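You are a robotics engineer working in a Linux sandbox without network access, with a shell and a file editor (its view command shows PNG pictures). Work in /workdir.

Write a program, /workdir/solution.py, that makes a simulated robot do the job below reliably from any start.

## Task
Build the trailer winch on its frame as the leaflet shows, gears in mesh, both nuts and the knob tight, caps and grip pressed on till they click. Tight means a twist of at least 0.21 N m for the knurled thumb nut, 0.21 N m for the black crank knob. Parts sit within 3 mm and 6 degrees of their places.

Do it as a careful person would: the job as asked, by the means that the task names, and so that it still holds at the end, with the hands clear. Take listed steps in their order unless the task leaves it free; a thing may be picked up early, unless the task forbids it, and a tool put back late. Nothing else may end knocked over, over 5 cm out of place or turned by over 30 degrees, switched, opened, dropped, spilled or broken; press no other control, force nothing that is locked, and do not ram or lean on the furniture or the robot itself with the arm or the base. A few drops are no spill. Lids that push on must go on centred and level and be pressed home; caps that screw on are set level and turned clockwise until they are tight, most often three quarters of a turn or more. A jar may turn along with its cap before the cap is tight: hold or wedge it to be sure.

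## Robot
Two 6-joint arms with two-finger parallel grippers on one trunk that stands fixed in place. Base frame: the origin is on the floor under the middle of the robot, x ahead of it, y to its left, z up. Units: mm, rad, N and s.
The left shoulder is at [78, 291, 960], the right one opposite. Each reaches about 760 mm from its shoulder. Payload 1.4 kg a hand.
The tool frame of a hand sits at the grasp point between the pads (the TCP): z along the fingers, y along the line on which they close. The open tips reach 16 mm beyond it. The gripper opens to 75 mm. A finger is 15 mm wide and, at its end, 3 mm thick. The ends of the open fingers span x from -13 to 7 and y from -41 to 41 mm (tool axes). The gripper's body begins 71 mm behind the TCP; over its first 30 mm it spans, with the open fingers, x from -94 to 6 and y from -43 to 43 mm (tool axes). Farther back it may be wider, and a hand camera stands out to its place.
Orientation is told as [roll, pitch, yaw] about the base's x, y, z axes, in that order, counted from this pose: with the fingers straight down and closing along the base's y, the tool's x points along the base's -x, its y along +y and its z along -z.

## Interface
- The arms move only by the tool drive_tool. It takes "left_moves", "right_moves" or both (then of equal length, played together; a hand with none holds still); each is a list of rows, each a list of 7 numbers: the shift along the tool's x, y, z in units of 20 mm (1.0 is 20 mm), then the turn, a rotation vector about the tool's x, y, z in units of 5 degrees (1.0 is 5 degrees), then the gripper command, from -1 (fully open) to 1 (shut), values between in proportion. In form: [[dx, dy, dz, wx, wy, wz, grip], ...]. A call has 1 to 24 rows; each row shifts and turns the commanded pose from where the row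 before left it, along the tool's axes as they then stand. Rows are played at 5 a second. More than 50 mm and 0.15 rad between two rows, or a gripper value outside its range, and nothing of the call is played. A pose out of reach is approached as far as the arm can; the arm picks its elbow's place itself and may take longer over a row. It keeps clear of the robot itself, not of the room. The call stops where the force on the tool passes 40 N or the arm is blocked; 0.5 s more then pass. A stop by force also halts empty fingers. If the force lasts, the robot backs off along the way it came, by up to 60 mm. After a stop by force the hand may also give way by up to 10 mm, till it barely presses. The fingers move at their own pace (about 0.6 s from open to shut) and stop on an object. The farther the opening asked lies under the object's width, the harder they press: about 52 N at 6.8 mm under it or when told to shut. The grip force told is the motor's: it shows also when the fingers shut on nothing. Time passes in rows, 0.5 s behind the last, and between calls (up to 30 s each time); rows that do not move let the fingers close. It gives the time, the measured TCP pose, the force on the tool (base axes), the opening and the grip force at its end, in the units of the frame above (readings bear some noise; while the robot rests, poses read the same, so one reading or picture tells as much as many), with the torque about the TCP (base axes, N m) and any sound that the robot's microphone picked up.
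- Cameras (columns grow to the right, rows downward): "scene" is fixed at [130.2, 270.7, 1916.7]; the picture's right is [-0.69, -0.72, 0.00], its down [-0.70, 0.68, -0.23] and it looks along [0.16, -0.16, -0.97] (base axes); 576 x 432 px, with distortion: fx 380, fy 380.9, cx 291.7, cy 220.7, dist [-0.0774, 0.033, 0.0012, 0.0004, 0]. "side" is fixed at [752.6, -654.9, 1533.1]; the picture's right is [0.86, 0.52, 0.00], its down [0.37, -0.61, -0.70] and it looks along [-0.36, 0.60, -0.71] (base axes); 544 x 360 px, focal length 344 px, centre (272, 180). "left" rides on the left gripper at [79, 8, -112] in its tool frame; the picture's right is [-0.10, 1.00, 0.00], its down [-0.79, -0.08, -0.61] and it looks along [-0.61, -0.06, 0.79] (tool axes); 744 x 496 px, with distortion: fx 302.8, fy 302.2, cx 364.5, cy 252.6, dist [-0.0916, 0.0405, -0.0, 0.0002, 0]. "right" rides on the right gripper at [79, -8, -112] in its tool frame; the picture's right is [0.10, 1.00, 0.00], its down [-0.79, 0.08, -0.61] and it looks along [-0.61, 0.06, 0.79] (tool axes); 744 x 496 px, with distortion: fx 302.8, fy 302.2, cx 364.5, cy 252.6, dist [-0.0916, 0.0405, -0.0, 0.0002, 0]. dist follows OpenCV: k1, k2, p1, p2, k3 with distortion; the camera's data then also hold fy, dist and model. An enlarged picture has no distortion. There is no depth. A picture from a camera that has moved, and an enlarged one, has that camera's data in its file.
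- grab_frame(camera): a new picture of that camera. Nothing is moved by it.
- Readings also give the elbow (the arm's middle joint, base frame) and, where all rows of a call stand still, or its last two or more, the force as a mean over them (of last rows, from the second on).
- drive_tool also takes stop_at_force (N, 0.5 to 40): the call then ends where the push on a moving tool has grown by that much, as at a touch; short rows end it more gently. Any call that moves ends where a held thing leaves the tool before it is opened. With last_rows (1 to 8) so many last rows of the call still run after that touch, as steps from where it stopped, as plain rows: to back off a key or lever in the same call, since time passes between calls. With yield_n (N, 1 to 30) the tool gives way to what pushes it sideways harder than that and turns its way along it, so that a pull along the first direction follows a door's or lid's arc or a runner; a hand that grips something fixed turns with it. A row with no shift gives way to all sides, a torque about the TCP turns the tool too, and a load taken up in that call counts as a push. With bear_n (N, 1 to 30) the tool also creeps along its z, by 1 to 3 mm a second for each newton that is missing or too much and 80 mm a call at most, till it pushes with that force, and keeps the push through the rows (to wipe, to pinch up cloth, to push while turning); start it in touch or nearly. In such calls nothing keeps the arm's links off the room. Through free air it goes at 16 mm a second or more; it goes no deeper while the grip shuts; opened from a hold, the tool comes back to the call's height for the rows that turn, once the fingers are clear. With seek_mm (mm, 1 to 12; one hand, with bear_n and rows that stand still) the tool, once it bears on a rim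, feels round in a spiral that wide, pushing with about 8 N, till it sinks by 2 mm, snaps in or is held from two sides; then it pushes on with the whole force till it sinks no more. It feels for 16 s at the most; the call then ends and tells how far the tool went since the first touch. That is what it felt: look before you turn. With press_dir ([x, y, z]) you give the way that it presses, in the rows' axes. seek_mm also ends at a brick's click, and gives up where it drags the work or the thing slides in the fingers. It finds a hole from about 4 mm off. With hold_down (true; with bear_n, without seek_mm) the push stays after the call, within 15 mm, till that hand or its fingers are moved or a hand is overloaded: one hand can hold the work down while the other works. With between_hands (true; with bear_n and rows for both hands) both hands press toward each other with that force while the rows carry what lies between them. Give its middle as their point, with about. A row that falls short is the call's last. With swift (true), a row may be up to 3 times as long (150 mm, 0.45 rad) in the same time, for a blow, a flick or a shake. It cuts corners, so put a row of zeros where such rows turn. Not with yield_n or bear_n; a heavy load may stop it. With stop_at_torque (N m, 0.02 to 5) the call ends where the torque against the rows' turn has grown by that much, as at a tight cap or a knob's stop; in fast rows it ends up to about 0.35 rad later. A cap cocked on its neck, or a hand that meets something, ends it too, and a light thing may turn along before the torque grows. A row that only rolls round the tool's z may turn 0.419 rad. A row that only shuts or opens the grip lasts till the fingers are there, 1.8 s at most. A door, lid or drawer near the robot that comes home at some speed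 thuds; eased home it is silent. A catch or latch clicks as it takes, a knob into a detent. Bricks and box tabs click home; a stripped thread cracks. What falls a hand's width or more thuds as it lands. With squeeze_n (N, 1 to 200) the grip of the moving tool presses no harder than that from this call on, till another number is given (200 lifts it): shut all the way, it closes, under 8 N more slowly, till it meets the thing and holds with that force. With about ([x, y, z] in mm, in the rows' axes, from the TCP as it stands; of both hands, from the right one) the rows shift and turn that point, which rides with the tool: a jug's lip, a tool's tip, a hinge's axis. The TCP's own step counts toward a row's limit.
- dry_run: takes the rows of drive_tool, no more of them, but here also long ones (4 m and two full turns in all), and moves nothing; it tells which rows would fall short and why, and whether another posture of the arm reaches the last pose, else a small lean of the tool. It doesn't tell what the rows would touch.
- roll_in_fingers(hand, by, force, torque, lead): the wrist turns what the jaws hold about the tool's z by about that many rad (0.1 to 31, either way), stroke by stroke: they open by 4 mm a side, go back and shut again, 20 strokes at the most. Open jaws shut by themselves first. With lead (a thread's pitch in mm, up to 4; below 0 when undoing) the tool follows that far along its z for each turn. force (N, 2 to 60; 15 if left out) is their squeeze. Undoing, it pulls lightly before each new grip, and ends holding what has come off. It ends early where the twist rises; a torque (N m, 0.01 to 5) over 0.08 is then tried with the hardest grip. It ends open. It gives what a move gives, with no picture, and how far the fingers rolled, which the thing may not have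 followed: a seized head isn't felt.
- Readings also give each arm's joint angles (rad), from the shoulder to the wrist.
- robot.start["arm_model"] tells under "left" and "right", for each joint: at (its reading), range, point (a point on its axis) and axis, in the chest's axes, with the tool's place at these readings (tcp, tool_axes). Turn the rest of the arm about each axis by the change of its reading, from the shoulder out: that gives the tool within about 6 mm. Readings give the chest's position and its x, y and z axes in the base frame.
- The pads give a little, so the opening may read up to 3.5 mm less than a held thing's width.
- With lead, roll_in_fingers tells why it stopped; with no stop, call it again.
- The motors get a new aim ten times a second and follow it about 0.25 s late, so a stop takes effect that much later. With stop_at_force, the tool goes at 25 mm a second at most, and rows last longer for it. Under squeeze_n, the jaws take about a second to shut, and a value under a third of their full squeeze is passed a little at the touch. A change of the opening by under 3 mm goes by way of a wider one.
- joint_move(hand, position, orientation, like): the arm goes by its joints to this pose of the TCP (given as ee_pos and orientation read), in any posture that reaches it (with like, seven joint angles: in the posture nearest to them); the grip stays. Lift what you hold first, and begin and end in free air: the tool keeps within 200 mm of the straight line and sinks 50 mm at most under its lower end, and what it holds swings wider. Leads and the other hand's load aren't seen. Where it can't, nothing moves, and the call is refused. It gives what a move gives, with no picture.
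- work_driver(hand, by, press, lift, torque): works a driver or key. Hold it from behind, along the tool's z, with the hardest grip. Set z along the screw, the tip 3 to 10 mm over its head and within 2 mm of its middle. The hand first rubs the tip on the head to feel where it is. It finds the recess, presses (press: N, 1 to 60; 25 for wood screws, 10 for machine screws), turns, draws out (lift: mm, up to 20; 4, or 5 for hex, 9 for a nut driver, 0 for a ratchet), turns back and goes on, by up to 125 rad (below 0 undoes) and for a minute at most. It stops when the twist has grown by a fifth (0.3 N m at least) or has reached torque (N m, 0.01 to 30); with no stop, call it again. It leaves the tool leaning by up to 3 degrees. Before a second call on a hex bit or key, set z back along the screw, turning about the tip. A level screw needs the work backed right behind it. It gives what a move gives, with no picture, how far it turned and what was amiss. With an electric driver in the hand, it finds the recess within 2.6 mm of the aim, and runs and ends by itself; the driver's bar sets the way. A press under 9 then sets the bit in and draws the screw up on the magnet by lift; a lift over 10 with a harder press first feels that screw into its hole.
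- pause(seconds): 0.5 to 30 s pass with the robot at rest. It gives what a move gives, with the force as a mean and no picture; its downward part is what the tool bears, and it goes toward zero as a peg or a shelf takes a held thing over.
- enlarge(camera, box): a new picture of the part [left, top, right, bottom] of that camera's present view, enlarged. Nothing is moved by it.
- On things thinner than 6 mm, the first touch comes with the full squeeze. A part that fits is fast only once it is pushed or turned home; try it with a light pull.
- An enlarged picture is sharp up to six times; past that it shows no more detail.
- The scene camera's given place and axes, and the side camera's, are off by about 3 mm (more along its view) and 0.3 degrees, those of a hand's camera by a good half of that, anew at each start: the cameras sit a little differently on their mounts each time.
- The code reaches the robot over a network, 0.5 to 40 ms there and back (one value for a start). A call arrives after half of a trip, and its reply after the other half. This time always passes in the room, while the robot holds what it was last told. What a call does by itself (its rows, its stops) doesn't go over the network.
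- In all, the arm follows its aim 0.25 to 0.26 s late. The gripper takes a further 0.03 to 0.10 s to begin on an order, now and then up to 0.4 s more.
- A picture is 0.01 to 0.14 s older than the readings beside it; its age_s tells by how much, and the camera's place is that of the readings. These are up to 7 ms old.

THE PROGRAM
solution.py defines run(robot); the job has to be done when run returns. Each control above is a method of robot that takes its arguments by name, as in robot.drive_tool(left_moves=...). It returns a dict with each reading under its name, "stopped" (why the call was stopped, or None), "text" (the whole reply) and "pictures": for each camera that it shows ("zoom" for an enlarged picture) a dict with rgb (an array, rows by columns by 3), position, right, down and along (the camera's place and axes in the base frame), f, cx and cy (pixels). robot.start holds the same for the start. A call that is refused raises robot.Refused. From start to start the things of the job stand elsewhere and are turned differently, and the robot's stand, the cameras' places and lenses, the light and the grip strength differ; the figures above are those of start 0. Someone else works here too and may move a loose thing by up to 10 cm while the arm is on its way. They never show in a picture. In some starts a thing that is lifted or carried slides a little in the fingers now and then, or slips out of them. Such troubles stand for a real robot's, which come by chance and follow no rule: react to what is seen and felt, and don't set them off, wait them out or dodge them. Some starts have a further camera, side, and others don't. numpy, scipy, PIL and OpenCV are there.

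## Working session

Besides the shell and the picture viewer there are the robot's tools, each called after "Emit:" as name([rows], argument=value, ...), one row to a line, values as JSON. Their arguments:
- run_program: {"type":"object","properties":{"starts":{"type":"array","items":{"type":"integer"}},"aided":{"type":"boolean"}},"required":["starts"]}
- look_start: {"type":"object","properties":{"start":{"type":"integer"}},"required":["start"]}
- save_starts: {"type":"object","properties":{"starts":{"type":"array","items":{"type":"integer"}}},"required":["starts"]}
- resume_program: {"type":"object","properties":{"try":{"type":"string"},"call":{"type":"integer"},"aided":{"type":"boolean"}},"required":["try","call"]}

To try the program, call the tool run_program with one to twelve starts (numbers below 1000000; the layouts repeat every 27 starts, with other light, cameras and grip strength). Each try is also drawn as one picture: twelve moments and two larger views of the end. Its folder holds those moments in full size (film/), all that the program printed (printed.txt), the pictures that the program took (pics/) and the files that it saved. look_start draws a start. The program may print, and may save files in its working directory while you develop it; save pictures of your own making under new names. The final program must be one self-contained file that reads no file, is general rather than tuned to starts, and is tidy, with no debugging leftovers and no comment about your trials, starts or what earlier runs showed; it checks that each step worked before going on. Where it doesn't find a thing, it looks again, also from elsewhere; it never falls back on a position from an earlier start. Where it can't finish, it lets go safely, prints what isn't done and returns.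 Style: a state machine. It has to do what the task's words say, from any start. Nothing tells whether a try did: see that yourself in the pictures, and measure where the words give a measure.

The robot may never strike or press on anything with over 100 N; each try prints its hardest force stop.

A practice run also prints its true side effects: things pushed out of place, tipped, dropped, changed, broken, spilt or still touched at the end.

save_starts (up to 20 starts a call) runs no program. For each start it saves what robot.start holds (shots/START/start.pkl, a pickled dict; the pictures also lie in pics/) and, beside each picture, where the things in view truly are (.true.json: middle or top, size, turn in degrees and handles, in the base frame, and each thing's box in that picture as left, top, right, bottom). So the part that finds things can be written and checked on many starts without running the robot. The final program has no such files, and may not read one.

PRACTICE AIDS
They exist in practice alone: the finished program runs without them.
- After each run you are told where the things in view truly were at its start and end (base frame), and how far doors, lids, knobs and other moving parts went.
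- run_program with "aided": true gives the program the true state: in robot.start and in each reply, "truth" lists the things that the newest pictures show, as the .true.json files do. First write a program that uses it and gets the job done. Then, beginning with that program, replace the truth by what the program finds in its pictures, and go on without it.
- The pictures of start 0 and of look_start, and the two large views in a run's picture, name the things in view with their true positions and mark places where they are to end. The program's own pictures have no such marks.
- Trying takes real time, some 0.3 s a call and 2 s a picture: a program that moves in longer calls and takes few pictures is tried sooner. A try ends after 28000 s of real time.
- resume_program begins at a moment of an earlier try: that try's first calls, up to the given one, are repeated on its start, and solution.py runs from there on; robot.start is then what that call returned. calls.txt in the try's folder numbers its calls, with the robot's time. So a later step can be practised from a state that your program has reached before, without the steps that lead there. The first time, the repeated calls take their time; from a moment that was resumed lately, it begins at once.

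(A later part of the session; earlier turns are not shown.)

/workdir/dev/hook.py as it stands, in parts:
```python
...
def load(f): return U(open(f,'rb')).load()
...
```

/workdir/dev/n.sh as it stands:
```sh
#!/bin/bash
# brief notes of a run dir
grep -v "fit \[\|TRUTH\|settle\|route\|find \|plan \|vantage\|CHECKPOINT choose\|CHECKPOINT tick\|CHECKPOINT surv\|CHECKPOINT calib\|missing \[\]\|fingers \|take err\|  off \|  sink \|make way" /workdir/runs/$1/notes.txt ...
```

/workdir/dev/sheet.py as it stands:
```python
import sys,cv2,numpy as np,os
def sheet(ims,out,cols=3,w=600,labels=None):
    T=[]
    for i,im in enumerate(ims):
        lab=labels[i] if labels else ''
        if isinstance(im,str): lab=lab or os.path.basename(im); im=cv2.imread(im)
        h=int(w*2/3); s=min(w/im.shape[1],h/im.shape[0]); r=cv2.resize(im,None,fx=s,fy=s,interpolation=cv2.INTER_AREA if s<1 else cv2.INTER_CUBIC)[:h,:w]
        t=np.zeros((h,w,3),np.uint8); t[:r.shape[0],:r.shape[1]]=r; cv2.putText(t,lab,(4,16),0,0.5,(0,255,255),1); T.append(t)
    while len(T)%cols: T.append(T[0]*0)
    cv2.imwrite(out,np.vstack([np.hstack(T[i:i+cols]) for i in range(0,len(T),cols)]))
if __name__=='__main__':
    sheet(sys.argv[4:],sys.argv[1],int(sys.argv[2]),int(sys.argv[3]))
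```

```bash
cd /workdir && cat src/d_vision.py src/e_survey.py src/f_tracker.py; cat dev/hook.py dev/fake.py
```

```text
from c_parts import *


# ------------------------------------------------------------------ vision

# Ranges of log(red / green), log(green / blue) and log(brightness), less the bench's.
GLARE = ((0.02, 0.22), (-0.13, 0.45), (0.55, 3))
COLOURS = {
    "bench": [((-0.04, 0.035), (-0.055, 0.035), (-3, 0.3))],
    "white": [((0.03, 0.14), (-0.18, 0.03), (0.1, 3))],
    "black": [((0.08, 0.22), (-0.38, -0.08), (-3, 0.1))],
    "red": [((0.45, 1.3), (-0.2, 0.05), (-3, 3))],
    "blue": [((-0.5, 0.0), (-0.9, -0.3), (-3, 3))],
    "yellow": [((0.1, 0.33), (0.45, 1.1), (-3, 3))],
    "wood": [((0.2, 0.33), (0.12, 0.26), (-3, 3))],
    "brass": [((0.05, 0.31), (0.24, 0.55), (-3, 3)), GLARE],
    "bronze": [((0.25, 0.55), (0.08, 0.45), (-3, 3)), GLARE],
}


class View:
    """A picture with its lens, and the pose that its camera is believed to have."""

    def __init__(self, picture):
        self.rgb = np.asarray(picture["rgb"], np.float32)
        self.size = np.array(self.rgb.shape[1::-1])
        self.focal = np.array([picture["f"], picture.get("fy", picture["f"])])
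        self.centre = np.array([picture["cx"], picture["cy"]]) - 0.5
        self.dist = np.array(picture.get("dist", np.zeros(5)), float)
        u, _, v = np.linalg.svd(np.array([picture[k] for k in ("right", "down", "along")]).T)
        self.camera = pose(picture["position"], u @ v)
        self._grain = {}

    def pixels(self, points):
        return self.lens(apply(inv(self.camera), points))

    def lens(self, local):
        xy = local[..., :2] / np.maximum(local[..., 2:], 1.0)
        if self.dist.any():
            k1, k2, p1, p2, k3 = self.dist
            x, y = xy[..., 0], xy[..., 1]
            r2 = np.minimum(x * x + y * y, 9)
            gain = 1 + r2 * (k1 + r2 * (k2 + r2 * k3))
            xy = np.stack([x * gain + 2 * p1 * x * y + p2 * (r2 + 2 * x * x),
                           y * gain + p1 * (r2 + 2 * y * y) + 2 * p2 * x * y], -1)
        return xy * self.focal + self.centre

    def ground(self, pixels, z):
        """Where the rays through these pixels of an undistorted picture reach that height."""
        xy = (np.asarray(pixels, float) - self.centre) / self.focal
        rays = np.concatenate([xy, np.ones_like(xy[..., :1])], -1) @ self.camera[:3, :3].T
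        return self.camera[:3, 3] + rays * (z - self.camera[2, 3]) / rays[..., 2:]

    def inside(self, pixels, margin=4):
        return np.all((pixels >= margin) & (pixels <= self.size - 1 - margin), -1)

    def sample(self, pixels, image=None):
        grid = np.asarray(pixels, np.float32).reshape(len(pixels), -1, 2)
        out = cv2.remap(self.rgb if image is None else image, grid, None,
                        cv2.INTER_LINEAR, borderMode=cv2.BORDER_REPLICATE)
        return out.reshape(*pixels.shape[:-1], -1)

    def tones(self):
        red, green, blue = np.log(cv2.blur(self.rgb, (3, 3)) + 8).transpose(2, 0, 1)
        tones = np.dstack([red - green, green - blue, (red + green + blue) / 3])
        few = tones[::4, ::4].reshape(-1, 3)
        bench = (few[:, 0] < 0.02) & (few[:, 1] > 0.02) & (few[:, 1] - few[:, 0] > 0.1)
        return tones - np.median(few[bench] if bench.any() else few, 0)

    @staticmethod
    def likeness(tones, colour):
        """How much these tones are of that colour, from 0 to 1."""
        boxes = np.array(COLOURS[colour], np.float32).transpose(0, 2, 1)
        beyond = [np.maximum(low - tones, tones - high).max(-1) for low, high in boxes]
        return np.clip(1 - np.min(beyond, 0) / 0.03, 0, 1)

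    def colour_match(self, thing):
        return np.mean([
            self.likeness(self.sample(self.pixels(apply(thing.pose, points)), self.tones),
                          colour).mean() for colour, points in thing.shape.patches] or [1])

    def edge_field(self):
        """Sharp edges at each pixel, as cos and sin of the doubled angle; shadows are soft."""
        soft = cv2.GaussianBlur(self.rgb, (0, 0), 0.9)
        gx = cv2.Sobel(soft, -1, 1, 0, scale=0.125)
        gy = cv2.Sobel(soft, -1, 0, 1, scale=0.125)
        field = np.dstack([np.sum(gx * gx - gy * gy, 2), np.sum(2 * gx * gy, 2)])
        sharp = sum(np.sum(g * (g - 1.15 * cv2.GaussianBlur(g, (0, 0), 2.5)), 2) for g in (gx, gy))
        sharp = np.maximum(sharp, 0)
        peak = cv2.dilate(sharp, np.ones((3, 3), np.uint8))
        return unit(field) * (sharp / (peak + 12.0))[..., None]

    def grain(self, blur):
        if blur not in self._grain:
            self._grain[blur] = cv2.GaussianBlur(self.edge_field, (0, 0), blur) * (0.6 + 0.7 * blur)
        return self._grain[blur]

    def edges_of(self, things, others=(), gap=3.0):
        """The things' edges that show in this picture: points, directions and owners."""
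        eye = self.camera[:3, 3]
        found = [(np.zeros((0, 3)), np.zeros((0, 3)), np.zeros(0, int))]
        for index, thing in enumerate(things):
            points, ways = thing.shape.edges_from(apply(inv(thing.pose), eye))
            points, ways = apply(thing.pose, points), ways @ thing.pose[:3, :3].T
            at = self.pixels(points)
            keep = self.inside(at) & ((points - eye) @ self.camera[:3, 2] > 25)
            run = norm(self.pixels(points + ways * thing.shape.spacing) - at) * keep
            keep &= np.diff(np.floor(np.cumsum(run) / gap), prepend=0) > 0
            found.append((points[keep], ways[keep], np.full(keep.sum(), index)))
        points, ways, owner = (np.concatenate(part) for part in zip(*found))
        for index, thing in enumerate([*things, *(t for t in others if t not in things)]):
            back = inv(thing.pose)
            keep = ~thing.shape.hides(apply(back, points), apply(back, eye), -0.3)
            points, ways, owner = points[keep], ways[keep], owner[keep]
        return points, ways, owner

    def normals(self, points, ways):
        at = self.pixels(points)
        along = unit(self.pixels(points + ways * 0.2) - at)
        return at, along[..., ::-1] * (1, -1)

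    def support(self, points, ways, blur=0.8):
        """How well the picture bears out each edge point, from -1 to 1."""
        at, n = self.normals(points, ways)
        field = self.sample(at, self.grain(blur))
        agree = field[..., 0] * (n[..., 0] ** 2 - n[..., 1] ** 2) + field[..., 1] * 2 * n.prod(-1)
        return np.minimum(agree, 1) * self.inside(at, 1)

    def backing(self, thing, others=(), blur=0.8):
        points, ways, _ = self.edges_of([thing], others)
        return self.support(points, ways, blur).mean() if len(points) > 8 else 0.0

    def crossings(self, at, normal, reach):
        """Offset of the likeliest edge across each point, and how sure that is."""
        steps = np.arange(-reach - 2, reach + 2.1, 0.5)
        line = at[:, None] + normal[:, None] * steps[:, None]
        along = normal[:, None, ::-1] * (1, -1)
        profile = sum(self.sample(line + along * k) for k in (-1.2, 0, 1.2)) / 3
        slope = norm(profile[:, 3:] - profile[:, :-3])
        left, middle, right = slope[:, :-2], slope[:, 1:-1], slope[:, 2:]
        bend = np.minimum(left - 2 * middle + right, -1e-3)
        offset = steps[2:-3] + 0.25 + np.clip(0.25 * (left - right) / bend, -0.25, 0.25)
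        merit = np.where((middle >= left) & (middle > right), middle, 0)
        choice = np.argmax(merit ** 0.7 * np.exp(-1.2 * (offset / reach) ** 2), 1)
        rows = np.arange(len(at))
        strength = merit[rows, choice]
        return offset[rows, choice], strength ** 2 / (strength ** 2 + 14.0 ** 2)


@dataclass
class Fit:
    step: np.ndarray      # moves the edges, in the pivot's axes, onto the picture's
    spread: np.ndarray    # the covariance that is left
    support: float


def edge_slopes(view, points, ways, pivot):
    """How many pixels each edge point moves across its edge with a motion about the pivot."""
    at, normal = view.normals(points, ways)
    probes = np.diag([0.01] * 3 + [1e-4] * 3)
    return np.stack([np.sum((view.pixels(apply(pivot @ nudge(d) @ inv(pivot), points)) - at)
                            * normal, 1) / d.max() for d in probes], 1)


def search(view, points, ways, pivot, doubt):
    """The motion about the pivot, within the doubt, that lays the edges best on the picture."""
    thin = np.s_[::len(points) // 200 + 1]
    points, ways = points[thin], ways[thin]
    root = np.linalg.cholesky(doubt)
    _, sizes, modes = np.linalg.svd(edge_slopes(view, points, ways, pivot) @ root, False)
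    sizes = np.maximum(sizes / np.sqrt(len(points)), 1e-6)
    stride = 1.2
    while np.prod(2 * np.rint(3 * sizes / stride) + 1) > 5000:
        stride *= 1.2
    counts = np.rint(3 * sizes / stride)
    tries = np.array(list(itertools.product(*(np.arange(-n, n + 1) for n in counts))))
    tries = tries * stride / sizes
    local, local_ways = apply(inv(pivot), points), ways @ pivot[:3, :3]
    while True:
        steps = tries @ modes @ root.T
        axes = (pivot[:3, :3] @ Rotation.from_rotvec(steps[:, 3:]).as_matrix()).transpose(0, 2, 1)
        support = view.support(local @ axes + apply(pivot, steps[:, None, :3]),
                               local_ways @ axes, max(round(0.7 * stride), 0.8)).mean(1)
        order = np.argsort(0.003 * np.sum(tries ** 2, 1) - support)[:40]
        if stride < 1.3:
            return steps[order[0]]
        stride /= 2
        splits = [(-1, 1) if size > stride / 4 else (0,) for size in sizes]
        offsets = np.array(list(itertools.product(*splits))) * stride / sizes / 2
        tries = (tries[order, None] + offsets).reshape(-1, 6)


def align(view, points, ways, pivot, doubt, step, reaches=(4, 3, 2, 2)):
    """Refines a motion about the pivot that moves the edges, as one body, onto the picture's."""
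    prior = np.linalg.inv(doubt)

    def moved():
        motion = pivot @ nudge(step) @ inv(pivot)
        return apply(motion, points), ways @ motion[:3, :3].T

    for reach in reaches:
        at, normal = view.normals(*moved())
        offset, sure = view.crossings(at, normal, reach)
        sure = sure * view.inside(at, 2)
        slopes = edge_slopes(view, *moved(), pivot @ pose(step[:3]))
        change = np.zeros(6)
        for scale in (0.6, 0.35, 0.25, 0.25):
            rest = (offset - slopes @ change) / (scale * reach)
            weighted = slopes.T * sure / (1 + rest ** 2 / 2) ** 2
            information = weighted @ slopes + prior
            change = np.linalg.solve(information, weighted @ offset - prior @ step)
        step = step + change
    return Fit(step, np.linalg.inv(information), float(view.support(*moved()).mean()))
from d_vision import *

# ------------------------------------------------------------------ survey

AREA = np.array([[200.0, -560.0], [1000.0, 800.0]])
MAP_SCALE = 1.4    # pixels to a mm
# A round mark on each kind of thing: its middle, the radii of its edges, a colour and its radius.
MARKS = {
    "frame": ((*BEARING, 0), [7.25], "white", 45),
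    "plate": ((*BEARING, 4), [9.85], "white", 17),
    "drum": ((0, 0, 51), [10.7, 27], "blue", 19),
    "cheek": ((0, 0, 2), [40], "brass", 30),
    "block": ((0, 0, 20), [], "wood", 21),
    "washer": ((0, 0, 2.5), [7.15, 16], "white", 11.5),
    "knob": ((0, 0, 16), [4.5, 8.45], "black", 11.5),
    "pawl": ((0, 0, 10), [4.55, 9], "red", 6.8),
    "bush": ((0, 0, 12.6), [7, 13.5], "bronze", 10.2),
    "nut": ((0, 0, 14), [4.95, 14.2], "brass", 9),
    "tube": ((0, 0, 70), [4.6, 9.5], "white", 7),
    "crank": ((0, 0, 10), [5.5], "white", 9),
    "ring": ((0, 0, 10), [8.5], "black", 12),
    "blue cap": ((0, 0, 13), [11], "blue", 6),
    "yellow cap": ((0, 0, 11), [8], "yellow", 4),
    "grip": ((0, 0, 60), [12.4], "black", 8),
}


def overhead_map(whole, tiles):
    """The enlarged tiles joined into one picture, as a camera looking straight down sees it."""
    eye = whole.camera[:3, 3]
    width, height = np.ptp(AREA, axis=0)[::-1] * MAP_SCALE
    row, column = np.mgrid[:int(height), :int(width)].astype(np.float32) + 0.5
    ground = np.dstack([AREA[1, 0] - row / MAP_SCALE, AREA[1, 1] - column / MAP_SCALE,
                        np.full(row.shape, BENCH_Z)])
    coarse = whole.sample(whole.pixels(ground))
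    rgb = coarse.copy()
    for tile in tiles:
        at = tile.pixels(ground)
        inside = tile.inside(at, 1)
        if inside.any():
            rgb[inside] = tile.sample(at)[inside]
            rgb[inside] *= np.median((coarse[inside] + 1) / (rgb[inside] + 1), 0)
    cy, cx = (AREA[1] - eye[:2]) * MAP_SCALE
    return View(dict(rgb=rgb, f=(eye[2] - BENCH_Z) * MAP_SCALE, cx=cx, cy=cy, position=eye,
                     right=(0, -1, 0), down=(-1, 0, 0), along=(0, 0, -1)))


def mark_strength(view, kind):
    """How much each pixel of the map looks like the middle of that kind's mark."""
    (_, _, z), radii, colour, colour_radius = MARKS[kind]
    scale = view.focal[0] / (view.camera[2, 3] - BENCH_Z - z)
    half = int(max(*radii, colour_radius, 0) * scale) + 3
    y, x = np.mgrid[-half:half + 1, -half:half + 1]

    def ring(radius):
        weight = np.exp(-(np.hypot(x, y) - radius * scale) ** 2)
        return weight / weight.sum()

    strength = 0.1
    if radii:
        rings, angle = np.mean([ring(r) for r in radii], 0), 2 * np.arctan2(y, x)
        strength += sum(cv2.filter2D(view.grain(0.8)[..., i], -1, rings * wave(angle))
                        for i, wave in enumerate((np.cos, np.sin)))
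    tint = cv2.filter2D(view.likeness(view.tones, colour), -1, ring(colour_radius))
    return strength * (0.2 + tint ** 2)


def best_yaw(view, thing, centre, others=(), yaws=None):
    """The thing's pose after that turn about an upright through `centre` which fits best."""
    if yaws is None:
        period = PERIODS.get(thing.kind, 0.01)
        yaws = np.arange(0, period, 1.5 / np.ptp(thing.shape.bounds[:, 0]))
    poses = [turned(thing.pose, centre, rot(thing.pose[:3, 2] * yaw)) for yaw in yaws]
    return max(poses, key=lambda p: view.backing(Thing(thing.kind, p), others, 1.3))


def find(view, kind, free, foot=BENCH_Z, count=1):
    """The things of that kind on the free part of the map, best first."""
    mark = np.array(MARKS[kind][0], float)
    strength = mark_strength(view, kind) * free
    found, best = [], strength.max()
    while len(found) < count + 3 and strength.max() > 0.5 * best:
        row, column = np.unravel_index(np.argmax(strength), strength.shape)
        share = strength[row, column] / best
        cv2.circle(strength, (column, row), int(12 * MAP_SCALE), 0, -1)
        centre = view.ground((column, row), foot + mark[2])
        thing = Thing(kind, best_yaw(view, Thing(kind, pose(centre - mark)), centre))
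        fit = align(view, *view.edges_of([thing], gap=1.5)[:2], thing.pose,
                    spread(2, 2, 0.01, 1e-4, 1e-4, 0.1), np.zeros(6))
        thing.correct(fit.step)
        found.append((share * fit.support * (0.3 + 0.7 * view.colour_match(thing)), thing))
    found.sort(key=lambda f: -f[0])
    note("find", kind, np.round([f[0] for f in found], 2))
    return [thing for merit, thing in found[:count] if merit > 0.2]


def cover(view, free, thing):
    """Takes what the thing hides off the free part of the map."""
    for x, y, radius, foot, top in thing.shape.rods:
        rim = circle(radius + 1, (x, y))
        corners = [(*p, z) for p in rim[::4] for z in (foot, top)]
        cv2.fillConvexPoly(free, hull_of(view, thing, corners), 0)
    for box in thing.shape.boxes:
        corners = list(itertools.product(*box.reshape(2, 3).T))
        cv2.fillConvexPoly(free, hull_of(view, thing, corners), 0)


def hull_of(view, thing, corners):
    return cv2.convexHull(np.rint(view.pixels(apply(thing.pose, corners))).astype(np.int32))


def outlines(mask, width):
    """The outlines of the mask's patches that are wider than that, the largest first."""
    kernel = cv2.getStructuringElement(cv2.MORPH_ELLIPSE, (int(width * MAP_SCALE) | 1,) * 2)
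    mask = cv2.morphologyEx(mask.astype(np.uint8), cv2.MORPH_OPEN, kernel)
    found, _ = cv2.findContours(mask, cv2.RETR_EXTERNAL, cv2.CHAIN_APPROX_NONE)
    return sorted(found, key=cv2.contourArea, reverse=True)


def find_bench(view):
    """The bench's top on the map, less the leaflet; its corners; and the leaflet."""
    green = view.likeness(view.tones, "bench") > 0.5
    rim = cv2.convexHull(outlines(green, 8)[0])
    free = cv2.fillConvexPoly(np.zeros(green.shape, np.uint8), rim, 1)
    sheet = max(outlines(free & ~green, 30)[:2], key=lambda o: -o[:, 0, 1].mean())
    cv2.fillPoly(free, [sheet], 0)
    points = view.ground(sheet[:, 0], BENCH_Z)
    chords = [(a, b) for a, b in zip(points[::10], np.roll(points, -300, 0)[::10])
              if unit(b - a)[1] < -0.8]
    on_line = max((np.abs((points - a) @ unit(np.cross(UP, b - a))) < 2 for a, b in chords),
                  key=np.sum)
    foot = points[on_line]
    left, right = foot[np.argmax(foot[:, 1])], foot[np.argmin(foot[:, 1])]
    leaflet = Thing("leaflet", upright(*(left + right) / 2, bearing(right - left)))
    corners = view.ground(cv2.boxPoints(cv2.minAreaRect(rim)), BENCH_Z)[:, :2]
    return free, corners, leaflet
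from e_survey import *


# ----------------------------------------------------------------- tracker

class Tracker:
    """One Kalman filter over the arms' errors, the cameras' mounts and the things' poses.

    Each of these has a pose, a carrier that it rides on, slopes() and correct(step).
    """

    def __init__(self):
        self.slots = {}
        self.doubt = np.zeros((0, 0))

    def enter(self, node, doubt):
        """Starts on something new, or afresh on something known."""
        if node not in self.slots:
            self.slots[node] = np.arange(len(doubt)) + len(self.doubt)
            self.doubt = block_diag(self.doubt, doubt)
        self.fade(self.slots[node], 0.0, doubt)

    def fade(self, slot, kept, doubt):
        self.doubt[slot] *= kept
        self.doubt[:, slot] *= kept
        self.doubt[np.ix_(slot, slot)] += doubt

    def loosen(self, node, doubt):
        self.fade(self.slots[node], 1.0, doubt)

    def slopes(self, node, seen_from, pivot):
        """How the node moves against the other one with each unknown, in the pivot's axes."""
        out = np.zeros((6, len(self.doubt)))
        for link, sign in ((node, 1), (seen_from, -1)):
            while link is not None:
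                out[:, self.slots[link]] += sign * link.slopes()
                link = link.carrier
        return adjoint(inv(pivot)) @ out

    def expect(self, slopes):
        return slopes @ self.doubt @ slopes.T

    def accept(self, slopes, step, before, after):
        """Takes in that a quantity is off by that step, its doubt falling from before to after."""
        gain = np.linalg.solve(before, slopes @ self.doubt).T
        self.doubt = self.doubt - gain @ (before - after) @ gain.T
        self.doubt = (self.doubt + self.doubt.T) / 2
        change = gain @ step
        for node, slot in self.slots.items():
            node.correct(change[slot])

    def measure(self, slopes, surprise, noise):
        before = self.expect(slopes) + noise / 2
        gain = before @ np.linalg.inv(before + noise / 2)
        self.accept(slopes, gain @ surprise, before, before - gain @ before)

    def hand_over(self, thing, carrier, place=None):
        """From now on the thing rides on that carrier, where it is or at a new place."""
        place = thing.pose if place is None else place
        change = np.eye(len(self.doubt))
        change[self.slots[thing]] = self.slopes(thing, carrier, place)
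        self.doubt = change @ self.doubt @ change.T
        thing.local = place if carrier is None else inv(carrier.pose) @ place
        thing.carrier = carrier
"""Development harness: call log, notes with sim time, overlays."""
import sys,os,pickle,time,json,glob,importlib
sys.path[:0]=['/workdir/src','/workdir/dev']
import numpy as np,cv2
np.set_printoptions(precision=2,suppress=True,linewidth=200)
class Log:
    def __init__(s,robot): s.r=robot; s.log=[]; s.start=robot.start; s.Refused=robot.Refused; s.time=robot.start['time_s']; s.truth=robot.start.get('truth'); s.count=0
    def __getattr__(s,n):
        if n.startswith('__'): raise AttributeError(n)
        def f(**k):
            r=getattr(s.r,n)(**k); s.count+=1; s.log.append((n,k,{a:b for a,b in r.items() if a!='pictures'})); s.time=r.get('time_s',s.time)
            if r.get('truth'): s.truth=r['truth']
            odd=[l for l in r['text'].split('\n') if n not in('enlarge','grab_frame') and l and not l.startswith(('left_','right_','time_s','chest','left joints allow','right joints allow'))]
            if odd: note('  REPLY',*odd)
            return r
        return f
    def save(s): pickle.dump(s.log,open('log.pkl','wb'))
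R=None; F=None
def note(*a):
    global F
    if F is None: F=open('notes.txt','w')
    print(f'[{R.count} {R.time:.0f}]' if R else '',*a,file=F,flush=True)
import a_geometry; a_geometry.note=note
def attach(robot):
    global R; R=Log(robot); return R
def show(view,things,tag=''):
    from util import draw
    os.makedirs('ov',exist_ok=True)
    if R and R.truth and len(things)<6:
        for t in things:
            G=[g for g in R.truth if NAMES.get(t.kind,'#') in g['name']]
            if G:
                o={'pawl':-13,'crank':56}.get(t.kind,0); c=a_geometry.apply(t.pose,(o,0,t.shape.height/2)); g=min(G,key=lambda g:np.linalg.norm(c-g['centre']))
                from c_parts import PERIODS
                note('     TRUTH',t.kind,'err',c-g['centre'],'yaw %.1f'%(np.degrees(a_geometry.wrap(a_geometry.yaw_of(t.pose)-np.radians(g['yaw']),PERIODS[t.kind])) if t.kind in PERIODS else 0),g['centre'],g['foot_top_z'],'lean %.1f'%np.degrees(a_geometry.lean_of(t.pose)))
    cv2.imwrite(f'ov/{R.count if R else 0:04d}_{things[0].kind.replace(" ","")}{tag}.jpg',draw(view,things,getattr(view,'screens',())),[1,90])
a_geometry.show=show
class P(pickle.Pickler):
    def persistent_id(s,o): return 'robot' if isinstance(o,Log) else None
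class U(pickle.Unpickler):
    def persistent_load(s,i): return R
def last_reading():
    for n,k,r in reversed(R.log):
        if 'left_ee_pos' in r: return r
    return R.start
def checkpoint(obj,label=''):
    os.makedirs('ck',exist_ok=True); r=last_reading(); name=f'ck/{R.count:04d}'
    with open(name+'.pkl','wb') as f: P(f).dump(obj)
    json.dump([R.count,R.time,r['left_ee_pos']+r['right_ee_pos']],open(name+'.json','w')); note('CHECKPOINT',label); R.save()
def start_number(): return int(os.getcwd().split('start')[-1].split('_')[0])
def restore():
    if R.start['time_s']<1: return None
    best=[]
    for f in glob.glob(f'/workdir/runs/*_start{start_number()}/ck/*.json')+glob.glob(f'/workdir/runs/*_start{start_number()}_*/ck/*.json'):
        c,t,p=json.load(open(f)); best.append((round(abs(t-R.start['time_s'])+np.abs(np.array(p)-(R.start['left_ee_pos']+R.start['right_ee_pos'])).sum(),1),f,c))
    d,f,R.count=min(best); note('RESTORED',f,d)
    return U(open(f[:-4]+'pkl','rb')).load()
def load(f): return U(open(f,'rb')).load()
a_geometry.checkpoint=checkpoint
NAMES={'washer':'washer','drum':'strap drum','cheek':'cheek','shaft':'pinion','ring':'ratchet','pawl':'red pawl','tube':'tube','plate':'side plate','bush':'bush','crank':'winch crank','nut':'thumb nut','knob':'knob','yellow cap':'yellow'}
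"""Kinematic stand-in for the robot with vision stubbed: smoke test of the control flow."""
import sys; sys.path[:0]=['/workdir/src','/workdir/dev']
import hook,pickle,time,a_geometry,types,os
os.chdir('/tmp'); LOG=open('/tmp/fake.txt','w')
a_geometry.note=lambda *a:print('[%.0f]'%R.t,*a,file=LOG,flush=True); a_geometry.show=lambda *a:0; a_geometry.checkpoint=lambda o,l:a_geometry.note('CK',l)
from n_main import *
class Fake:
    class Refused(Exception): pass
    def __init__(s,n):
        s.start=pickle.load(open(f'/workdir/shots/{n}/start.pkl','rb')); s.r=dict(s.start); s.P={}; s.t=0; s.pics=0; s.k=0
        for h in SIDES: r,p,y=s.r[h+'_orientation']; s.P[h]=pose(s.r[h+'_ee_pos'],rz(y)@ry(p)@rx(r)@FINGERS_DOWN)
    def out(s):
        for h,P in s.P.items(): s.r[h+'_ee_pos']=list(P[:3,3]); s.r[h+'_orientation']=list(Rotation.from_matrix(P[:3,:3]@FINGERS_DOWN).as_euler('xyz'))
        return dict(s.r,stopped=None,text='click')
    def joint_move(s,hand,position,orientation,like=None):
        r,p,y=orientation; s.P[hand]=pose(position,rz(y)@ry(p)@rx(r)@FINGERS_DOWN); return s.out()
    def pause(s,seconds): return s.out()
    def drive_tool(s,squeeze_n=0,**k):
        for h in SIDES:
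            rows=k.get(h+'_moves')
            if not rows: continue
            assert len(rows)<=24; s.t+=0.5+0.2*len(rows); s.k+=1
            for r in rows:
                assert norm(r[:3])*20<=50 and norm(r[3:6])*5*DEG<=0.15 and abs(r[6])<=1
                s.P[h]=s.P[h]@nudge(np.array(r[:6])*np.repeat([20,5*DEG],3))
            w=(1-r[6])*37.5; a=B.scene.arms[h=='right']
            if w<1 and B.move and norm(B.thing.at-a.at)<120: w=B.move.grasp.width-1
            if w<1 or (w>0 and r[6]==1 and B.move and a is not B.arm): w=9.5
            s.r[h+'_grip_width']=w; s.r[h+'_torque']=[0,0,0.5*(s.k%7>3)]
        return s.out()
def survey(sc,*a):
    if not sc.things:
        T,sc.corners=pickle.load(open(f'/workdir/dev/worlds/world{N}.pkl','rb')); sc.leaflet=T[0]
        for t in T[1:-1]: sc.add(t,standing_doubt(t.kind,1))
        sc.add_holders()
    return []
def picture(*a): R.pics+=1
Scene.survey=survey; Scene.picture=picture; Scene.sight=lambda *a,**k:0.5; Scene.aimed=lambda *a:0; Scene.find_turn=lambda *a:0
Scene.look_around=lambda *a,**k:picture() or {}; Scene.look_at_fingers=picture
import g_arm; g_arm.STIFFNESS*=1e3
for N in sys.argv[1:]:
    t=time.time(); R=Fake(N); B=Builder(R); B.run(B.survey); print(N,'left',[s.kind for s in B.todo],'sim',R.t,'pics',R.pics,'cpu',time.time()-t)
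```

```bash
cd /workdir && bash dev/n.sh 019_start2 190 | sed -n '/CK fetch nut/,$p' | head -90
```

```text
[165 278] CK fetch nut
[165 278] -> right tilt -20 cost 1.0 True heading -75 165 [523.29 -74.22 740. ] [414.15 118.89 838.08]
[170 288] MISHAP Lost()
[170 288] CK recover nut
[186 301] CK fetch nut
[186 301] -> right tilt -20 cost 1.0 True heading -75 165 [522.95 -74.27 740. ] [414.16 118.92 838.05]
[196 322] width 28.9 of 28.4 [-0.21 -1.73 1.35]
[198 323] CK fit nut
[212 359] lined up [-1.33 -0.48 16.4 -0.02 0.52 0.11] [-1.1 -2.8 -0.5] 28.9
[213 360] sunk, drop 0.0 [ 0.04 0.21 7.59 0.07 -0.2 0.19] [-3.4 -4. 1.6] 28.9
[214 361] lowered [-0.02 0.34 8.53 0.1 0.35 0.02] [0.6 4.1 2.2] 28.9
[218 363] CHECK nut[T, T] [-0.27 0.12 8.03 0.05 0.47 6.3 ] [-1.8 -4.1 -0.8] 38.8
[218 363] CK fasten nut
[218 363] strokes 128 tilt 35.0
[222 375] stroke 0 lag [1.08 1.97 0.74] torque [-0.05 0.07 0.08] [-2.1 -2.9 0.2] 29.2 [ -3.21 1.96 -10.49]
[224 376] height 6.925877660470633
[227 385] stroke 1 lag [0.89 1.04 0.46] torque [ 0.16 0. -0.01] [-1.4 -3.3 1.3] 28.2 [-2.49 1.49 0.19]
[229 386] height 5.841644282306447
[232 396] stroke 2 lag [0.82 1.45 0.49] torque [ 0.16 -0.01 0.06] [-2.8 -7. 1.1] 28.6 [-3.67 1.83 -5.56]
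[234 397] height 5.3692595550060105
[237 407] stroke 3 lag [0.71 1.99 0.4 ] torque [ 0.13 -0.01 0.04] [-1.2 -1.9 -0.9] 29.0 [-3.4 1.65 -7.6 ]
[239 408] height 5.455959785160871
[242 418] stroke 4 lag [0.6 1.49 0.83] torque [0.13 0.01 0.02] [-3.1 -5.9 2.3] 29.1 [-2.3 1.15 -1.79]
[244 419] height 5.456189643737503
[247 429] stroke 5 lag [0.54 1.07 0.46] torque [ 0.09 -0.02 0.07] [-2.5 -3.3 1.8] 29.1 [-2.14 1.3 0.25]
[249 430] height 4.647422521660246
[252 440] stroke 6 lag [0.54 1.07 0.52] torque [0.08 0.05 0.04] [-2.2 -3.8 2.1] 28.9 [-2.63 1.35 0.49]
[254 441] height 4.336232562836358
[257 451] stroke 7 lag [0.51 1.19 0.3 ] torque [0.08 0.02 0.04] [-1.1 -2.8 2.6] 28.5 [-1.66 1.54 0.1 ]
[259 452] height 4.231113121156454
[262 462] stroke 8 lag [0.77 1.25 0.47] torque [-0.02 0.01 0.01] [-1.3 -2.6 1.5] 28.7 [-1.87 1. -4.17]
[264 463] height 3.950998714801358
[267 473] stroke 9 lag [0.5 1.31 0.67] torque [ 0.14 -0.02 0.06] [-3.1 -5.1 0.3] 29.0 [-1.95 1.45 -2.35]
[269 475] height 3.3558553270186167
[272 485] stroke 10 lag [0.73 0.9 0.52] torque [0. 0.06 0.04] [-1.1 -3.1 2.5] 29.4 [-1.46 1.07 0.06]
[274 486] height 3.392715147732929
[277 496] stroke 11 lag [0.42 1.44 0.29] torque [ 0.12 -0.03 0.08] [-1.5 -3.4 1.2] 28.8 [-1.31 1.33 -3.21]
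[279 497] height 2.5046090546335336
[282 507] stroke 12 lag [0.62 1.04 0.64] torque [0.08 0.06 0.03] [-1. -2.6 2.2] 28.6 [-1.53 1.51 -1.5 ]
[284 508] height 2.3410981562673214
[287 518] stroke 13 lag [0.73 0.84 0.7 ] torque [-0.13 0.01 0. ] [-2.2 -2.4 1. ] 28.7 [-1.03 1.17 -2.5 ]
[289 519] height 2.015846021471475
[292 528] stroke 14 lag [0.75 1.14 0.88] torque [-0.01 0.05 0. ] [-1.1 -2.8 2.2] 29.3 [-1.55 1.08 -1.93]
[294 530] height 1.5348755157532423
[297 539] stroke 15 lag [0.71 0.79 0.52] torque [0. 0.03 0.02] [-1.3 -2.9 2.7] 29.2 [-1.23 1.11 0.09]
[299 541] height 1.2837162687226282
[302 550] stroke 16 lag [0.62 1.04 0.64] torque [-0.03 0.03 0.03] [-0.4 -2.8 1.2] 28.9 [-1.9 1.29 -4.63]
[304 551] height 0.9919060222085818
[307 561] stroke 17 lag [0.31 0.88 0.62] torque [-0.03 0.05 0.06] [-1.1 -3.3 0.5] 28.9 [ 0.03 1.33 -3.95]
[309 562] height 0.7502143548406366
[312 572] stroke 18 lag [0.42 0.97 0.68] torque [-0.05 0.03 0.08] [-1.1 -2.5 0.6] 29.1 [-0.68 1.21 -4.29]
[314 574] height 0.5004172979787427
[317 584] REPLY stopped in row 19 (right hand): the held thing left the tool; the commanded pose is now the measured one
[317 584] MISHAP Stopped('stopped in row 19 (right hand): the held thing left the tool; the commanded pose is now the measured one')
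[317 584] CK recover nut
[318 585] REPLY stopped in row 1 (right hand): the held thing left the tool; the commanded pose is now the measured one
[318 585] MISHAP Stopped('stopped in row 1 (right hand): the held thing left the tool; the commanded pose is now the measured one')
[318 585] CK recover nut
[335 600] CK fetch nut
[335 600] -> right tilt -20 cost 0.8 True heading -15 165 [ 433.55 -336.44 740.01] [414.27 118.83 838.01]
[337 609] MISHAP Lost()
[337 609] CK recover nut
[351 614] CK fetch nut
[351 614] -> right tilt -20 cost 0.8 True heading -15 165 [ 450.99 -265.65 740. ] [414.27 118.83 838.01]
[361 638] width 31.8 of 28.4 [-0.37 -0.27 1.1 ]
[363 640] CK fit nut
[376 666] lined up [-0. -1.35 15.51 -0.49 0.33 -0.02] [-2.6 -4.5 -2.2] 28.3
[379 669] sunk, drop 0.0 [ 0.1 -0.94 14.03 -0.04 0.4 -0.03] [-0.3 0.6 2.8] 28.3
[380 671] lowered [-0.83 -0.12 14.2 -0.24 0.65 -0.07] [1. 2.2 4.7] 28.3
[382 674] wiggled [-2.38 -0.19 14.5 -0.2 1.47 -0.05] [0.7 1.1 4. ] 28.3
[385 680] wiggled [-2.97 -1.56 14.59 -0.85 1.45 -0.17] [0.3 2.3 2.4] 28.3
[388 687] wiggled [-3.28 -0.12 14.53 -0.15 1.78 -0.12] [-0.2 0.5 0.5] 28.3
[396 698] lined up [-0.53 -0.62 15.45 -0.63 0.37 -0.01] [1.5 3.9 0.5] 28.3
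[399 701] sunk, drop 0.0 [-0.86 0.78 13.77 -0. 0.61 -0.07] [-3.8 -4. 2.1] 28.3
[400 702] lowered [-1.17 0.63 14.09 -0.16 0.97 0.01] [-0.3 3. 6.5] 28.3
[402 705] wiggled [-3.54 -0.56 14.49 -0.14 1.38 -0.04] [-1.4 -1.2 0.9] 28.3
[405 712] wiggled [-3.67 -1.79 14.84 -0.16 1.41 -0.14] [0.2 0.7 0.7] 28.3
[408 718] wiggled [-5.56 -0.47 14.14 -0.47 1.51 -0.16] [-2.3 -4.2 0.8] 28.3
[415 727] lined up [-0.81 -1.07 15.82 -0.6 0.41 -0.16] [ 0.5 1.4 -0.2] 28.3
[418 729] sunk, drop 0.0 [-0.97 -0.55 13.64 -0. 0.57 -0.1 ] [0.2 1.3 3.6] 28.3
[419 731] lowered [-1.33 -0.58 13.75 -0.07 0.89 -0.13] [-0.8 1.5 6.1] 28.3
[421 734] wiggled [-3.4 -0.88 14. -0.45 1.6 -0.06] [-0.3 1.6 4.8] 28.3
[424 740] wiggled [-4. -1.73 14.53 -0.47 1.7 0.03] [1.1 3.6 2.9] 28.3
[427 747] wiggled [-4. -1.41 14.48 -0.43 1.68 0.06] [1. 1.5 2.6] 28.3
[428 748] MISHAP Stopped('it does not go on')
[428 748] CK recover nut
```

```bash
cd /workdir && for s in 0 1 2 5; do echo == $s; grep -B7 "MISHAP Lost" runs/019_start$s/notes.txt | grep -v "route\|plan \|find " | cut -c1-170 | sed 's/  */ /g'; done | head -90
```

```text
== 0
== 1
[64 99] -> left tilt 40 cost 1.0 True heading 4 -17 [376.65 464.35 740.01] [471.28 -24.05 774.65]
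[66 105] fit ['ring'] 481 sup 0.27 odd 7.1 [-1.42 -0.33 0.17 1.35 1.69 -0.13] 
[66 105] fit ['ring'] 481 sup 0.28 odd 2.0 [-1.43 -0.42 1.41 0.9 1.03 -0.48] wide
[66 105] TRUTH ring err [ 1.62 -2.09 0.02] yaw -0.3 [375.0, 466.0, 745.0] [740.0, 750.0] lean 0.0
[68 107] fit ['ring'] 479 sup 0.18 odd 23.4 [-1.69 -0.08 -1.64 0.9 -1.01 -0.5 ] 
[68 107] TRUTH ring err [ 1.62 -2.09 0.02] yaw -0.3 [375.0, 466.0, 745.0] [740.0, 750.0] lean 0.0
[68 107] MISHAP Lost()
--
[113 170] make way left 4 of 32
[116 184] fit ['pawl'] 268 sup 0.03 odd 0.6 [-0.22 0.01 -0.01 0.04 -0.4 0.53] 
[116 184] fit ['pawl'] 268 sup 0.09 odd 9.3 [ 9. 0.05 -1.33 -0.06 0.58 0.04] wide
[116 184] TRUTH pawl err [ 0.9 -1.56 -0. ] yaw -0.0 [585.0, -145.0, 745.0] [740.0, 750.0] lean 0.0
[116 184] MISHAP Lost()
--
[136 198] -> right tilt 30 cost 5.3 False heading 69 90 [ 573.27 -141.69 740. ] [ 340. -260. 740.]
[139 216] fit ['pawl'] 268 sup 0.33 odd 6.6 [-2.06 1.58 3.35 -0.22 0.88 -0.88] 
[139 216] fit ['pawl'] 268 sup 0.33 odd 2.1 [-2.06 1.58 3.36 -0.22 0.92 -0.89] wide
[139 216] TRUTH pawl err [ 2.37 0.37 -0.01] yaw 0.8 [585.0, -145.0, 745.0] [740.0, 750.0] lean 0.0
[141 218] fit ['pawl'] 268 sup 0.03 odd 0.3 [-0.04 0.03 0.13 0.34 -0.06 -0.03] 
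[141 218] TRUTH pawl err [ 2.37 0.37 -0.01] yaw 0.8 [585.0, -145.0, 745.0] [740.0, 750.0] lean 0.0
[141 218] MISHAP Lost()
--
[159 225] -> right tilt 30 cost 5.3 False heading 69 90 [ 573.27 -141.69 740. ] [ 340. -260. 740.]
[162 243] fit ['pawl'] 268 sup 0.33 odd 4.5 [-0.79 1.13 3.11 -0.18 0.85 -0.7 ] 
[162 243] fit ['pawl'] 268 sup 0.33 odd 2.2 [-0.79 1.13 3.13 -0.18 0.93 -0.72] wide
[162 243] TRUTH pawl err [ 1.41 0.18 -0.02] yaw 0.6 [585.0, -145.0, 745.0] [740.0, 750.0] lean 0.0
[164 245] fit ['pawl'] 268 sup 0.13 odd 17.1 [ 0.22 -1. 1.99 0.9 0.07 0.4 ] 
[164 245] TRUTH pawl err [ 1.41 0.18 -0.02] yaw 0.6 [585.0, -145.0, 745.0] [740.0, 750.0] lean 0.0
[164 245] MISHAP Lost()
--
[182 252] -> right tilt 30 cost 5.3 False heading 69 90 [ 573.28 -141.69 740. ] [ 340. -260. 740.]
[185 272] fit ['pawl'] 268 sup 0.33 odd 4.9 [-1.4 1.5 2.99 -0.17 0.88 -0.76] 
[185 272] fit ['pawl'] 268 sup 0.33 odd 1.6 [-1.41 1.5 3.02 -0.18 0.9 -0.77] wide
[185 272] TRUTH pawl err [ 1.99 0.3 -0.01] yaw 0.7 [585.0, -145.0, 745.0] [740.0, 750.0] lean 0.0
[187 273] fit ['pawl'] 268 sup 0.14 odd 21.4 [ 0.12 -1.09 2.27 1.19 -0.01 0.61] 
[187 273] TRUTH pawl err [ 1.99 0.3 -0.01] yaw 0.7 [585.0, -145.0, 745.0] [740.0, 750.0] lean 0.0
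[187 273] MISHAP Lost()
== 2
[165 278] make way left 3 of 25
[168 286] fit ['nut'] 227 sup 0.22 odd 23.2 [ 0.99 -2.27 1.9 -1.86 -0.05 -0.03] 
[168 286] fit ['nut'] 227 sup 0.31 odd 7.3 [ 0.81 -3.06 -3.82 -0.2 0.01 -0.07] wide
[168 286] fit ['nut'] 223 sup 0.32 odd 5.7 [ 0.05 -0.07 -2.83 0.31 0.81 0.05] 
[168 286] TRUTH nut err [-6.07 6.95 0.14] yaw 0.0 [529.0, -78.0, 747.0] [740.0, 754.0] lean 0.0
[170 288] fit ['nut'] 226 sup 0.23 odd 15.4 [ 0.34 -1. 1.11 1.1 0.47 0.01] 
[170 288] TRUTH nut err [-6.07 6.95 0.14] yaw 0.0 [529.0, -78.0, 747.0] [740.0, 754.0] lean 0.0
[170 288] MISHAP Lost()
--
[335 600] CHECKPOINT fetch nut
[335 600] -> right tilt -20 cost 0.8 True heading -15 165 [ 433.55 -336.44 740.01] [414.27 118.83 838.01]
[337 609] fit ['nut'] 223 sup 0.00 odd 0.2 [-0.1 -0.34 -0.03 0. 0. 0. ] 
[337 609] fit ['nut'] 223 sup 0.02 odd 5.1 [-5.89 3.7 0.35 -0. -0.02 -0.01] wide
[337 609] TRUTH nut err [-24.45 -66.44 0.01] yaw 0.0 [458.0, -270.0, 747.0] [740.0, 754.0] lean 0.0
[337 609] MISHAP Lost()
== 5
[91 154] make way left 5 of 26
[94 161] fit ['grip'] 306 sup 0.25 odd 11.1 [ 1.55 1.73 -0.59 -0.15 0.11 0.09] 
[94 161] fit ['grip'] 306 sup 0.31 odd 13.2 [ 0.87 -6.41 -9.3 0.13 0.07 0.04] wide
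[94 161] fit ['grip'] 290 sup 0.33 odd 0.2 [ 0.01 -0.19 -0.3 0.12 0.06 0.04] 
[96 163] fit ['grip'] 292 sup -0.01 odd 3.3 [ 0.67 -0.21 0.23 0.08 -0.14 -0.25] 
[96 163] MISHAP Lost()
--
[161 259] -> right tilt 35 cost 1.3 True heading -14 81 [ 591.2 -254.72 740.02] [457.73 129.5 868.13]
[163 265] fit ['knob'] 364 sup 0.27 odd 10.8 [-1.02 0.18 -2.99 -0.43 -1.87 1.77] 
[163 265] fit ['knob'] 364 sup 0.27 odd 5.5 [-1.02 0.18 -3.03 -0.42 -1.97 1.82] wide
[163 265] TRUTH knob err [-13.11 3.12 0.05] yaw 1.0 [604.0, -258.0, 748.0] [740.0, 756.0] lean 0.0
[165 267] fit ['knob'] 361 sup 0.06 odd 2.9 [-0.22 0.39 -0.45 0.41 -0.29 -0.43] 
[165 267] TRUTH knob err [-13.11 3.12 0.05] yaw 1.0 [604.0, -258.0, 748.0] [740.0, 756.0] lean 0.0
[165 267] MISHAP Lost()
```

```bash
cd /workdir && python3 - <<'E'
import pickle
L=pickle.load(open('runs/019_start2/log.pkl','rb'))
for i in (311,315,316,317,318):
    n,k,r=L[i]; print(i+1,n,{a:(len(b) if isinstance(b,list) else b) for a,b in k.items()}); print('   ',[l for l in r['text'].split('\n') if not l.startswith(('left','chest'))])
E
ls runs/019_start2; cat runs/019_start2/*.txt | grep -v "^\[" | tail -30 | cut -c1-250
python3 dev/sheet.py view/lost1.png 3 600 runs/019_start1/ov/0066_* runs/019_start1/ov/0068_* runs/019_start1/ov/0116_* runs/019_start1/ov/0139_* runs/019_start1/ov/0141_* runs/019_start2/ov/0170_* runs/019_start5/ov/0094_* runs/019_start5/ov/0096_* runs/019_start5/ov/0165_*
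```

```text
312 drive_tool {'right_moves': 19, 'squeeze_n': 15}
    ['time_s: 572.3', 'right_ee_pos: [412.9, 125.2, 864.9]', 'right_orientation: [0.003, -0.634, -0.206]', 'right_contact_force: [-1.1, -2.5, 0.6]', 'right_mean force: [-1.24, -3.99, 0.9]', 'right_torque: [-0.05, 0.03, 0.08]', 'right_grip_width: 29.1', 'right_grip_force: 15.5', 'right_joint angles: [0.984, 1.089, 0.0, 0.668, 1.114, 2.15, 1.107]', 'right_elbow: [199.5, -86.3, 1084.2]', "right joints allow a turn about the tool's z of: [0.873, -0.175]"]
316 drive_tool {'right_moves': 1, 'squeeze_n': 15}
    ['time_s: 579.0', 'right_ee_pos: [423.4, 119.9, 863.4]', 'right_orientation: [-0.074, -0.6, 2.061]', 'right_contact_force: [-3.1, -1.5, 0.5]', 'right_torque: [0.06, -0.03, -0.03]', 'right_grip_width: 28.6', 'right_grip_force: 16.3', 'right_joint angles: [0.764, 1.093, 0.0, 0.658, 1.126, 1.021, -1.201]', 'right_elbow: [243.4, -125.1, 1082.6]', "right joints allow a turn about the tool's z of: [0.175, -0.698]"]
317 drive_tool {'right_moves': 19, 'squeeze_n': 15}
    ['time_s: 583.8', 'right_ee_pos: [433.1, 120.8, 873.5]', 'right_orientation: [0.038, -0.696, -0.274]', 'right_contact_force: [1.8, 3.0, 0.5]', 'right_mean force: [1.27, -3.92, 1.11]', 'right_torque: [-0.01, -0.07, -0.03]', 'right_grip_width: 0.0', 'right_grip_force: 0.0', 'right_joint angles: [0.965, 1.094, 0.0, 0.642, 1.096, 2.206, 1.122]', 'right_elbow: [203.8, -92.1, 1077.0]', "right joints allow a turn about the tool's z of: [0.873, -0.175]", 'stopped in row 19 (right hand): the held thing left the tool; the commanded pose is now the measured one']
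318 drive_tool {'left_moves': 24, 'squeeze_n': 200}
    ['time_s: 584.6', 'right_ee_pos: [433.5, 120.5, 873.2]', 'right_orientation: [0.038, -0.697, -0.276]', 'right_contact_force: [-0.2, 0.4, -0.5]', 'right_torque: [-0.01, -0.03, 0.0]', 'right_grip_width: 0.0', 'right_grip_force: 0.0', 'right_joint angles: [0.963, 1.096, 0.0, 0.641, 1.096, 2.206, 1.124]', 'right_elbow: [203.8, -92.1, 1077.0]', 'stopped in row 1 (right hand): the held thing left the tool; the commanded pose is now the measured one']
319 drive_tool {'left_moves': 24, 'squeeze_n': 200}
    ['time_s: 590.0', 'right_ee_pos: [433.4, 120.5, 873.2]', 'right_orientation: [0.039, -0.695, -0.276]', 'right_contact_force: [0.1, 0.4, 0.0]', 'right_torque: [0.0, 0.01, 0.01]', 'right_grip_width: 0.0', 'right_grip_force: 0.1', 'right_joint angles: [0.963, 1.096, 0.0, 0.641, 1.096, 2.206, 1.122]', 'right_elbow: [203.8, -92.1, 1077.0]']
calls.txt
ck
film
film.png
log.pkl
notes.txt
ov
pics
printed.txt
solution.py
399 700.9 s drive_tool
400 702.0 s drive_tool
401 703.1 s drive_tool
402 705.1 s drive_tool
403 708.6 s drive_tool
404 709.7 s drive_tool
405 711.6 s drive_tool
406 715.2 s drive_tool
407 716.3 s drive_tool
408 718.2 s drive_tool
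409 719.2 s drive_tool
410 719.2 s enlarge
411 720.5 s drive_tool
412 720.6 s enlarge
413 720.8 s enlarge
414 723.9 s drive_tool
415 726.6 s drive_tool
416 727.6 s drive_tool
417 728.5 s drive_tool
418 729.4 s drive_tool
419 730.6 s drive_tool
420 731.7 s drive_tool
421 733.6 s drive_tool
422 737.1 s drive_tool
423 738.3 s drive_tool
424 740.3 s drive_tool
425 743.8 s drive_tool
426 745.0 s drive_tool
427 746.9 s drive_tool
428 747.8 s drive_tool
```

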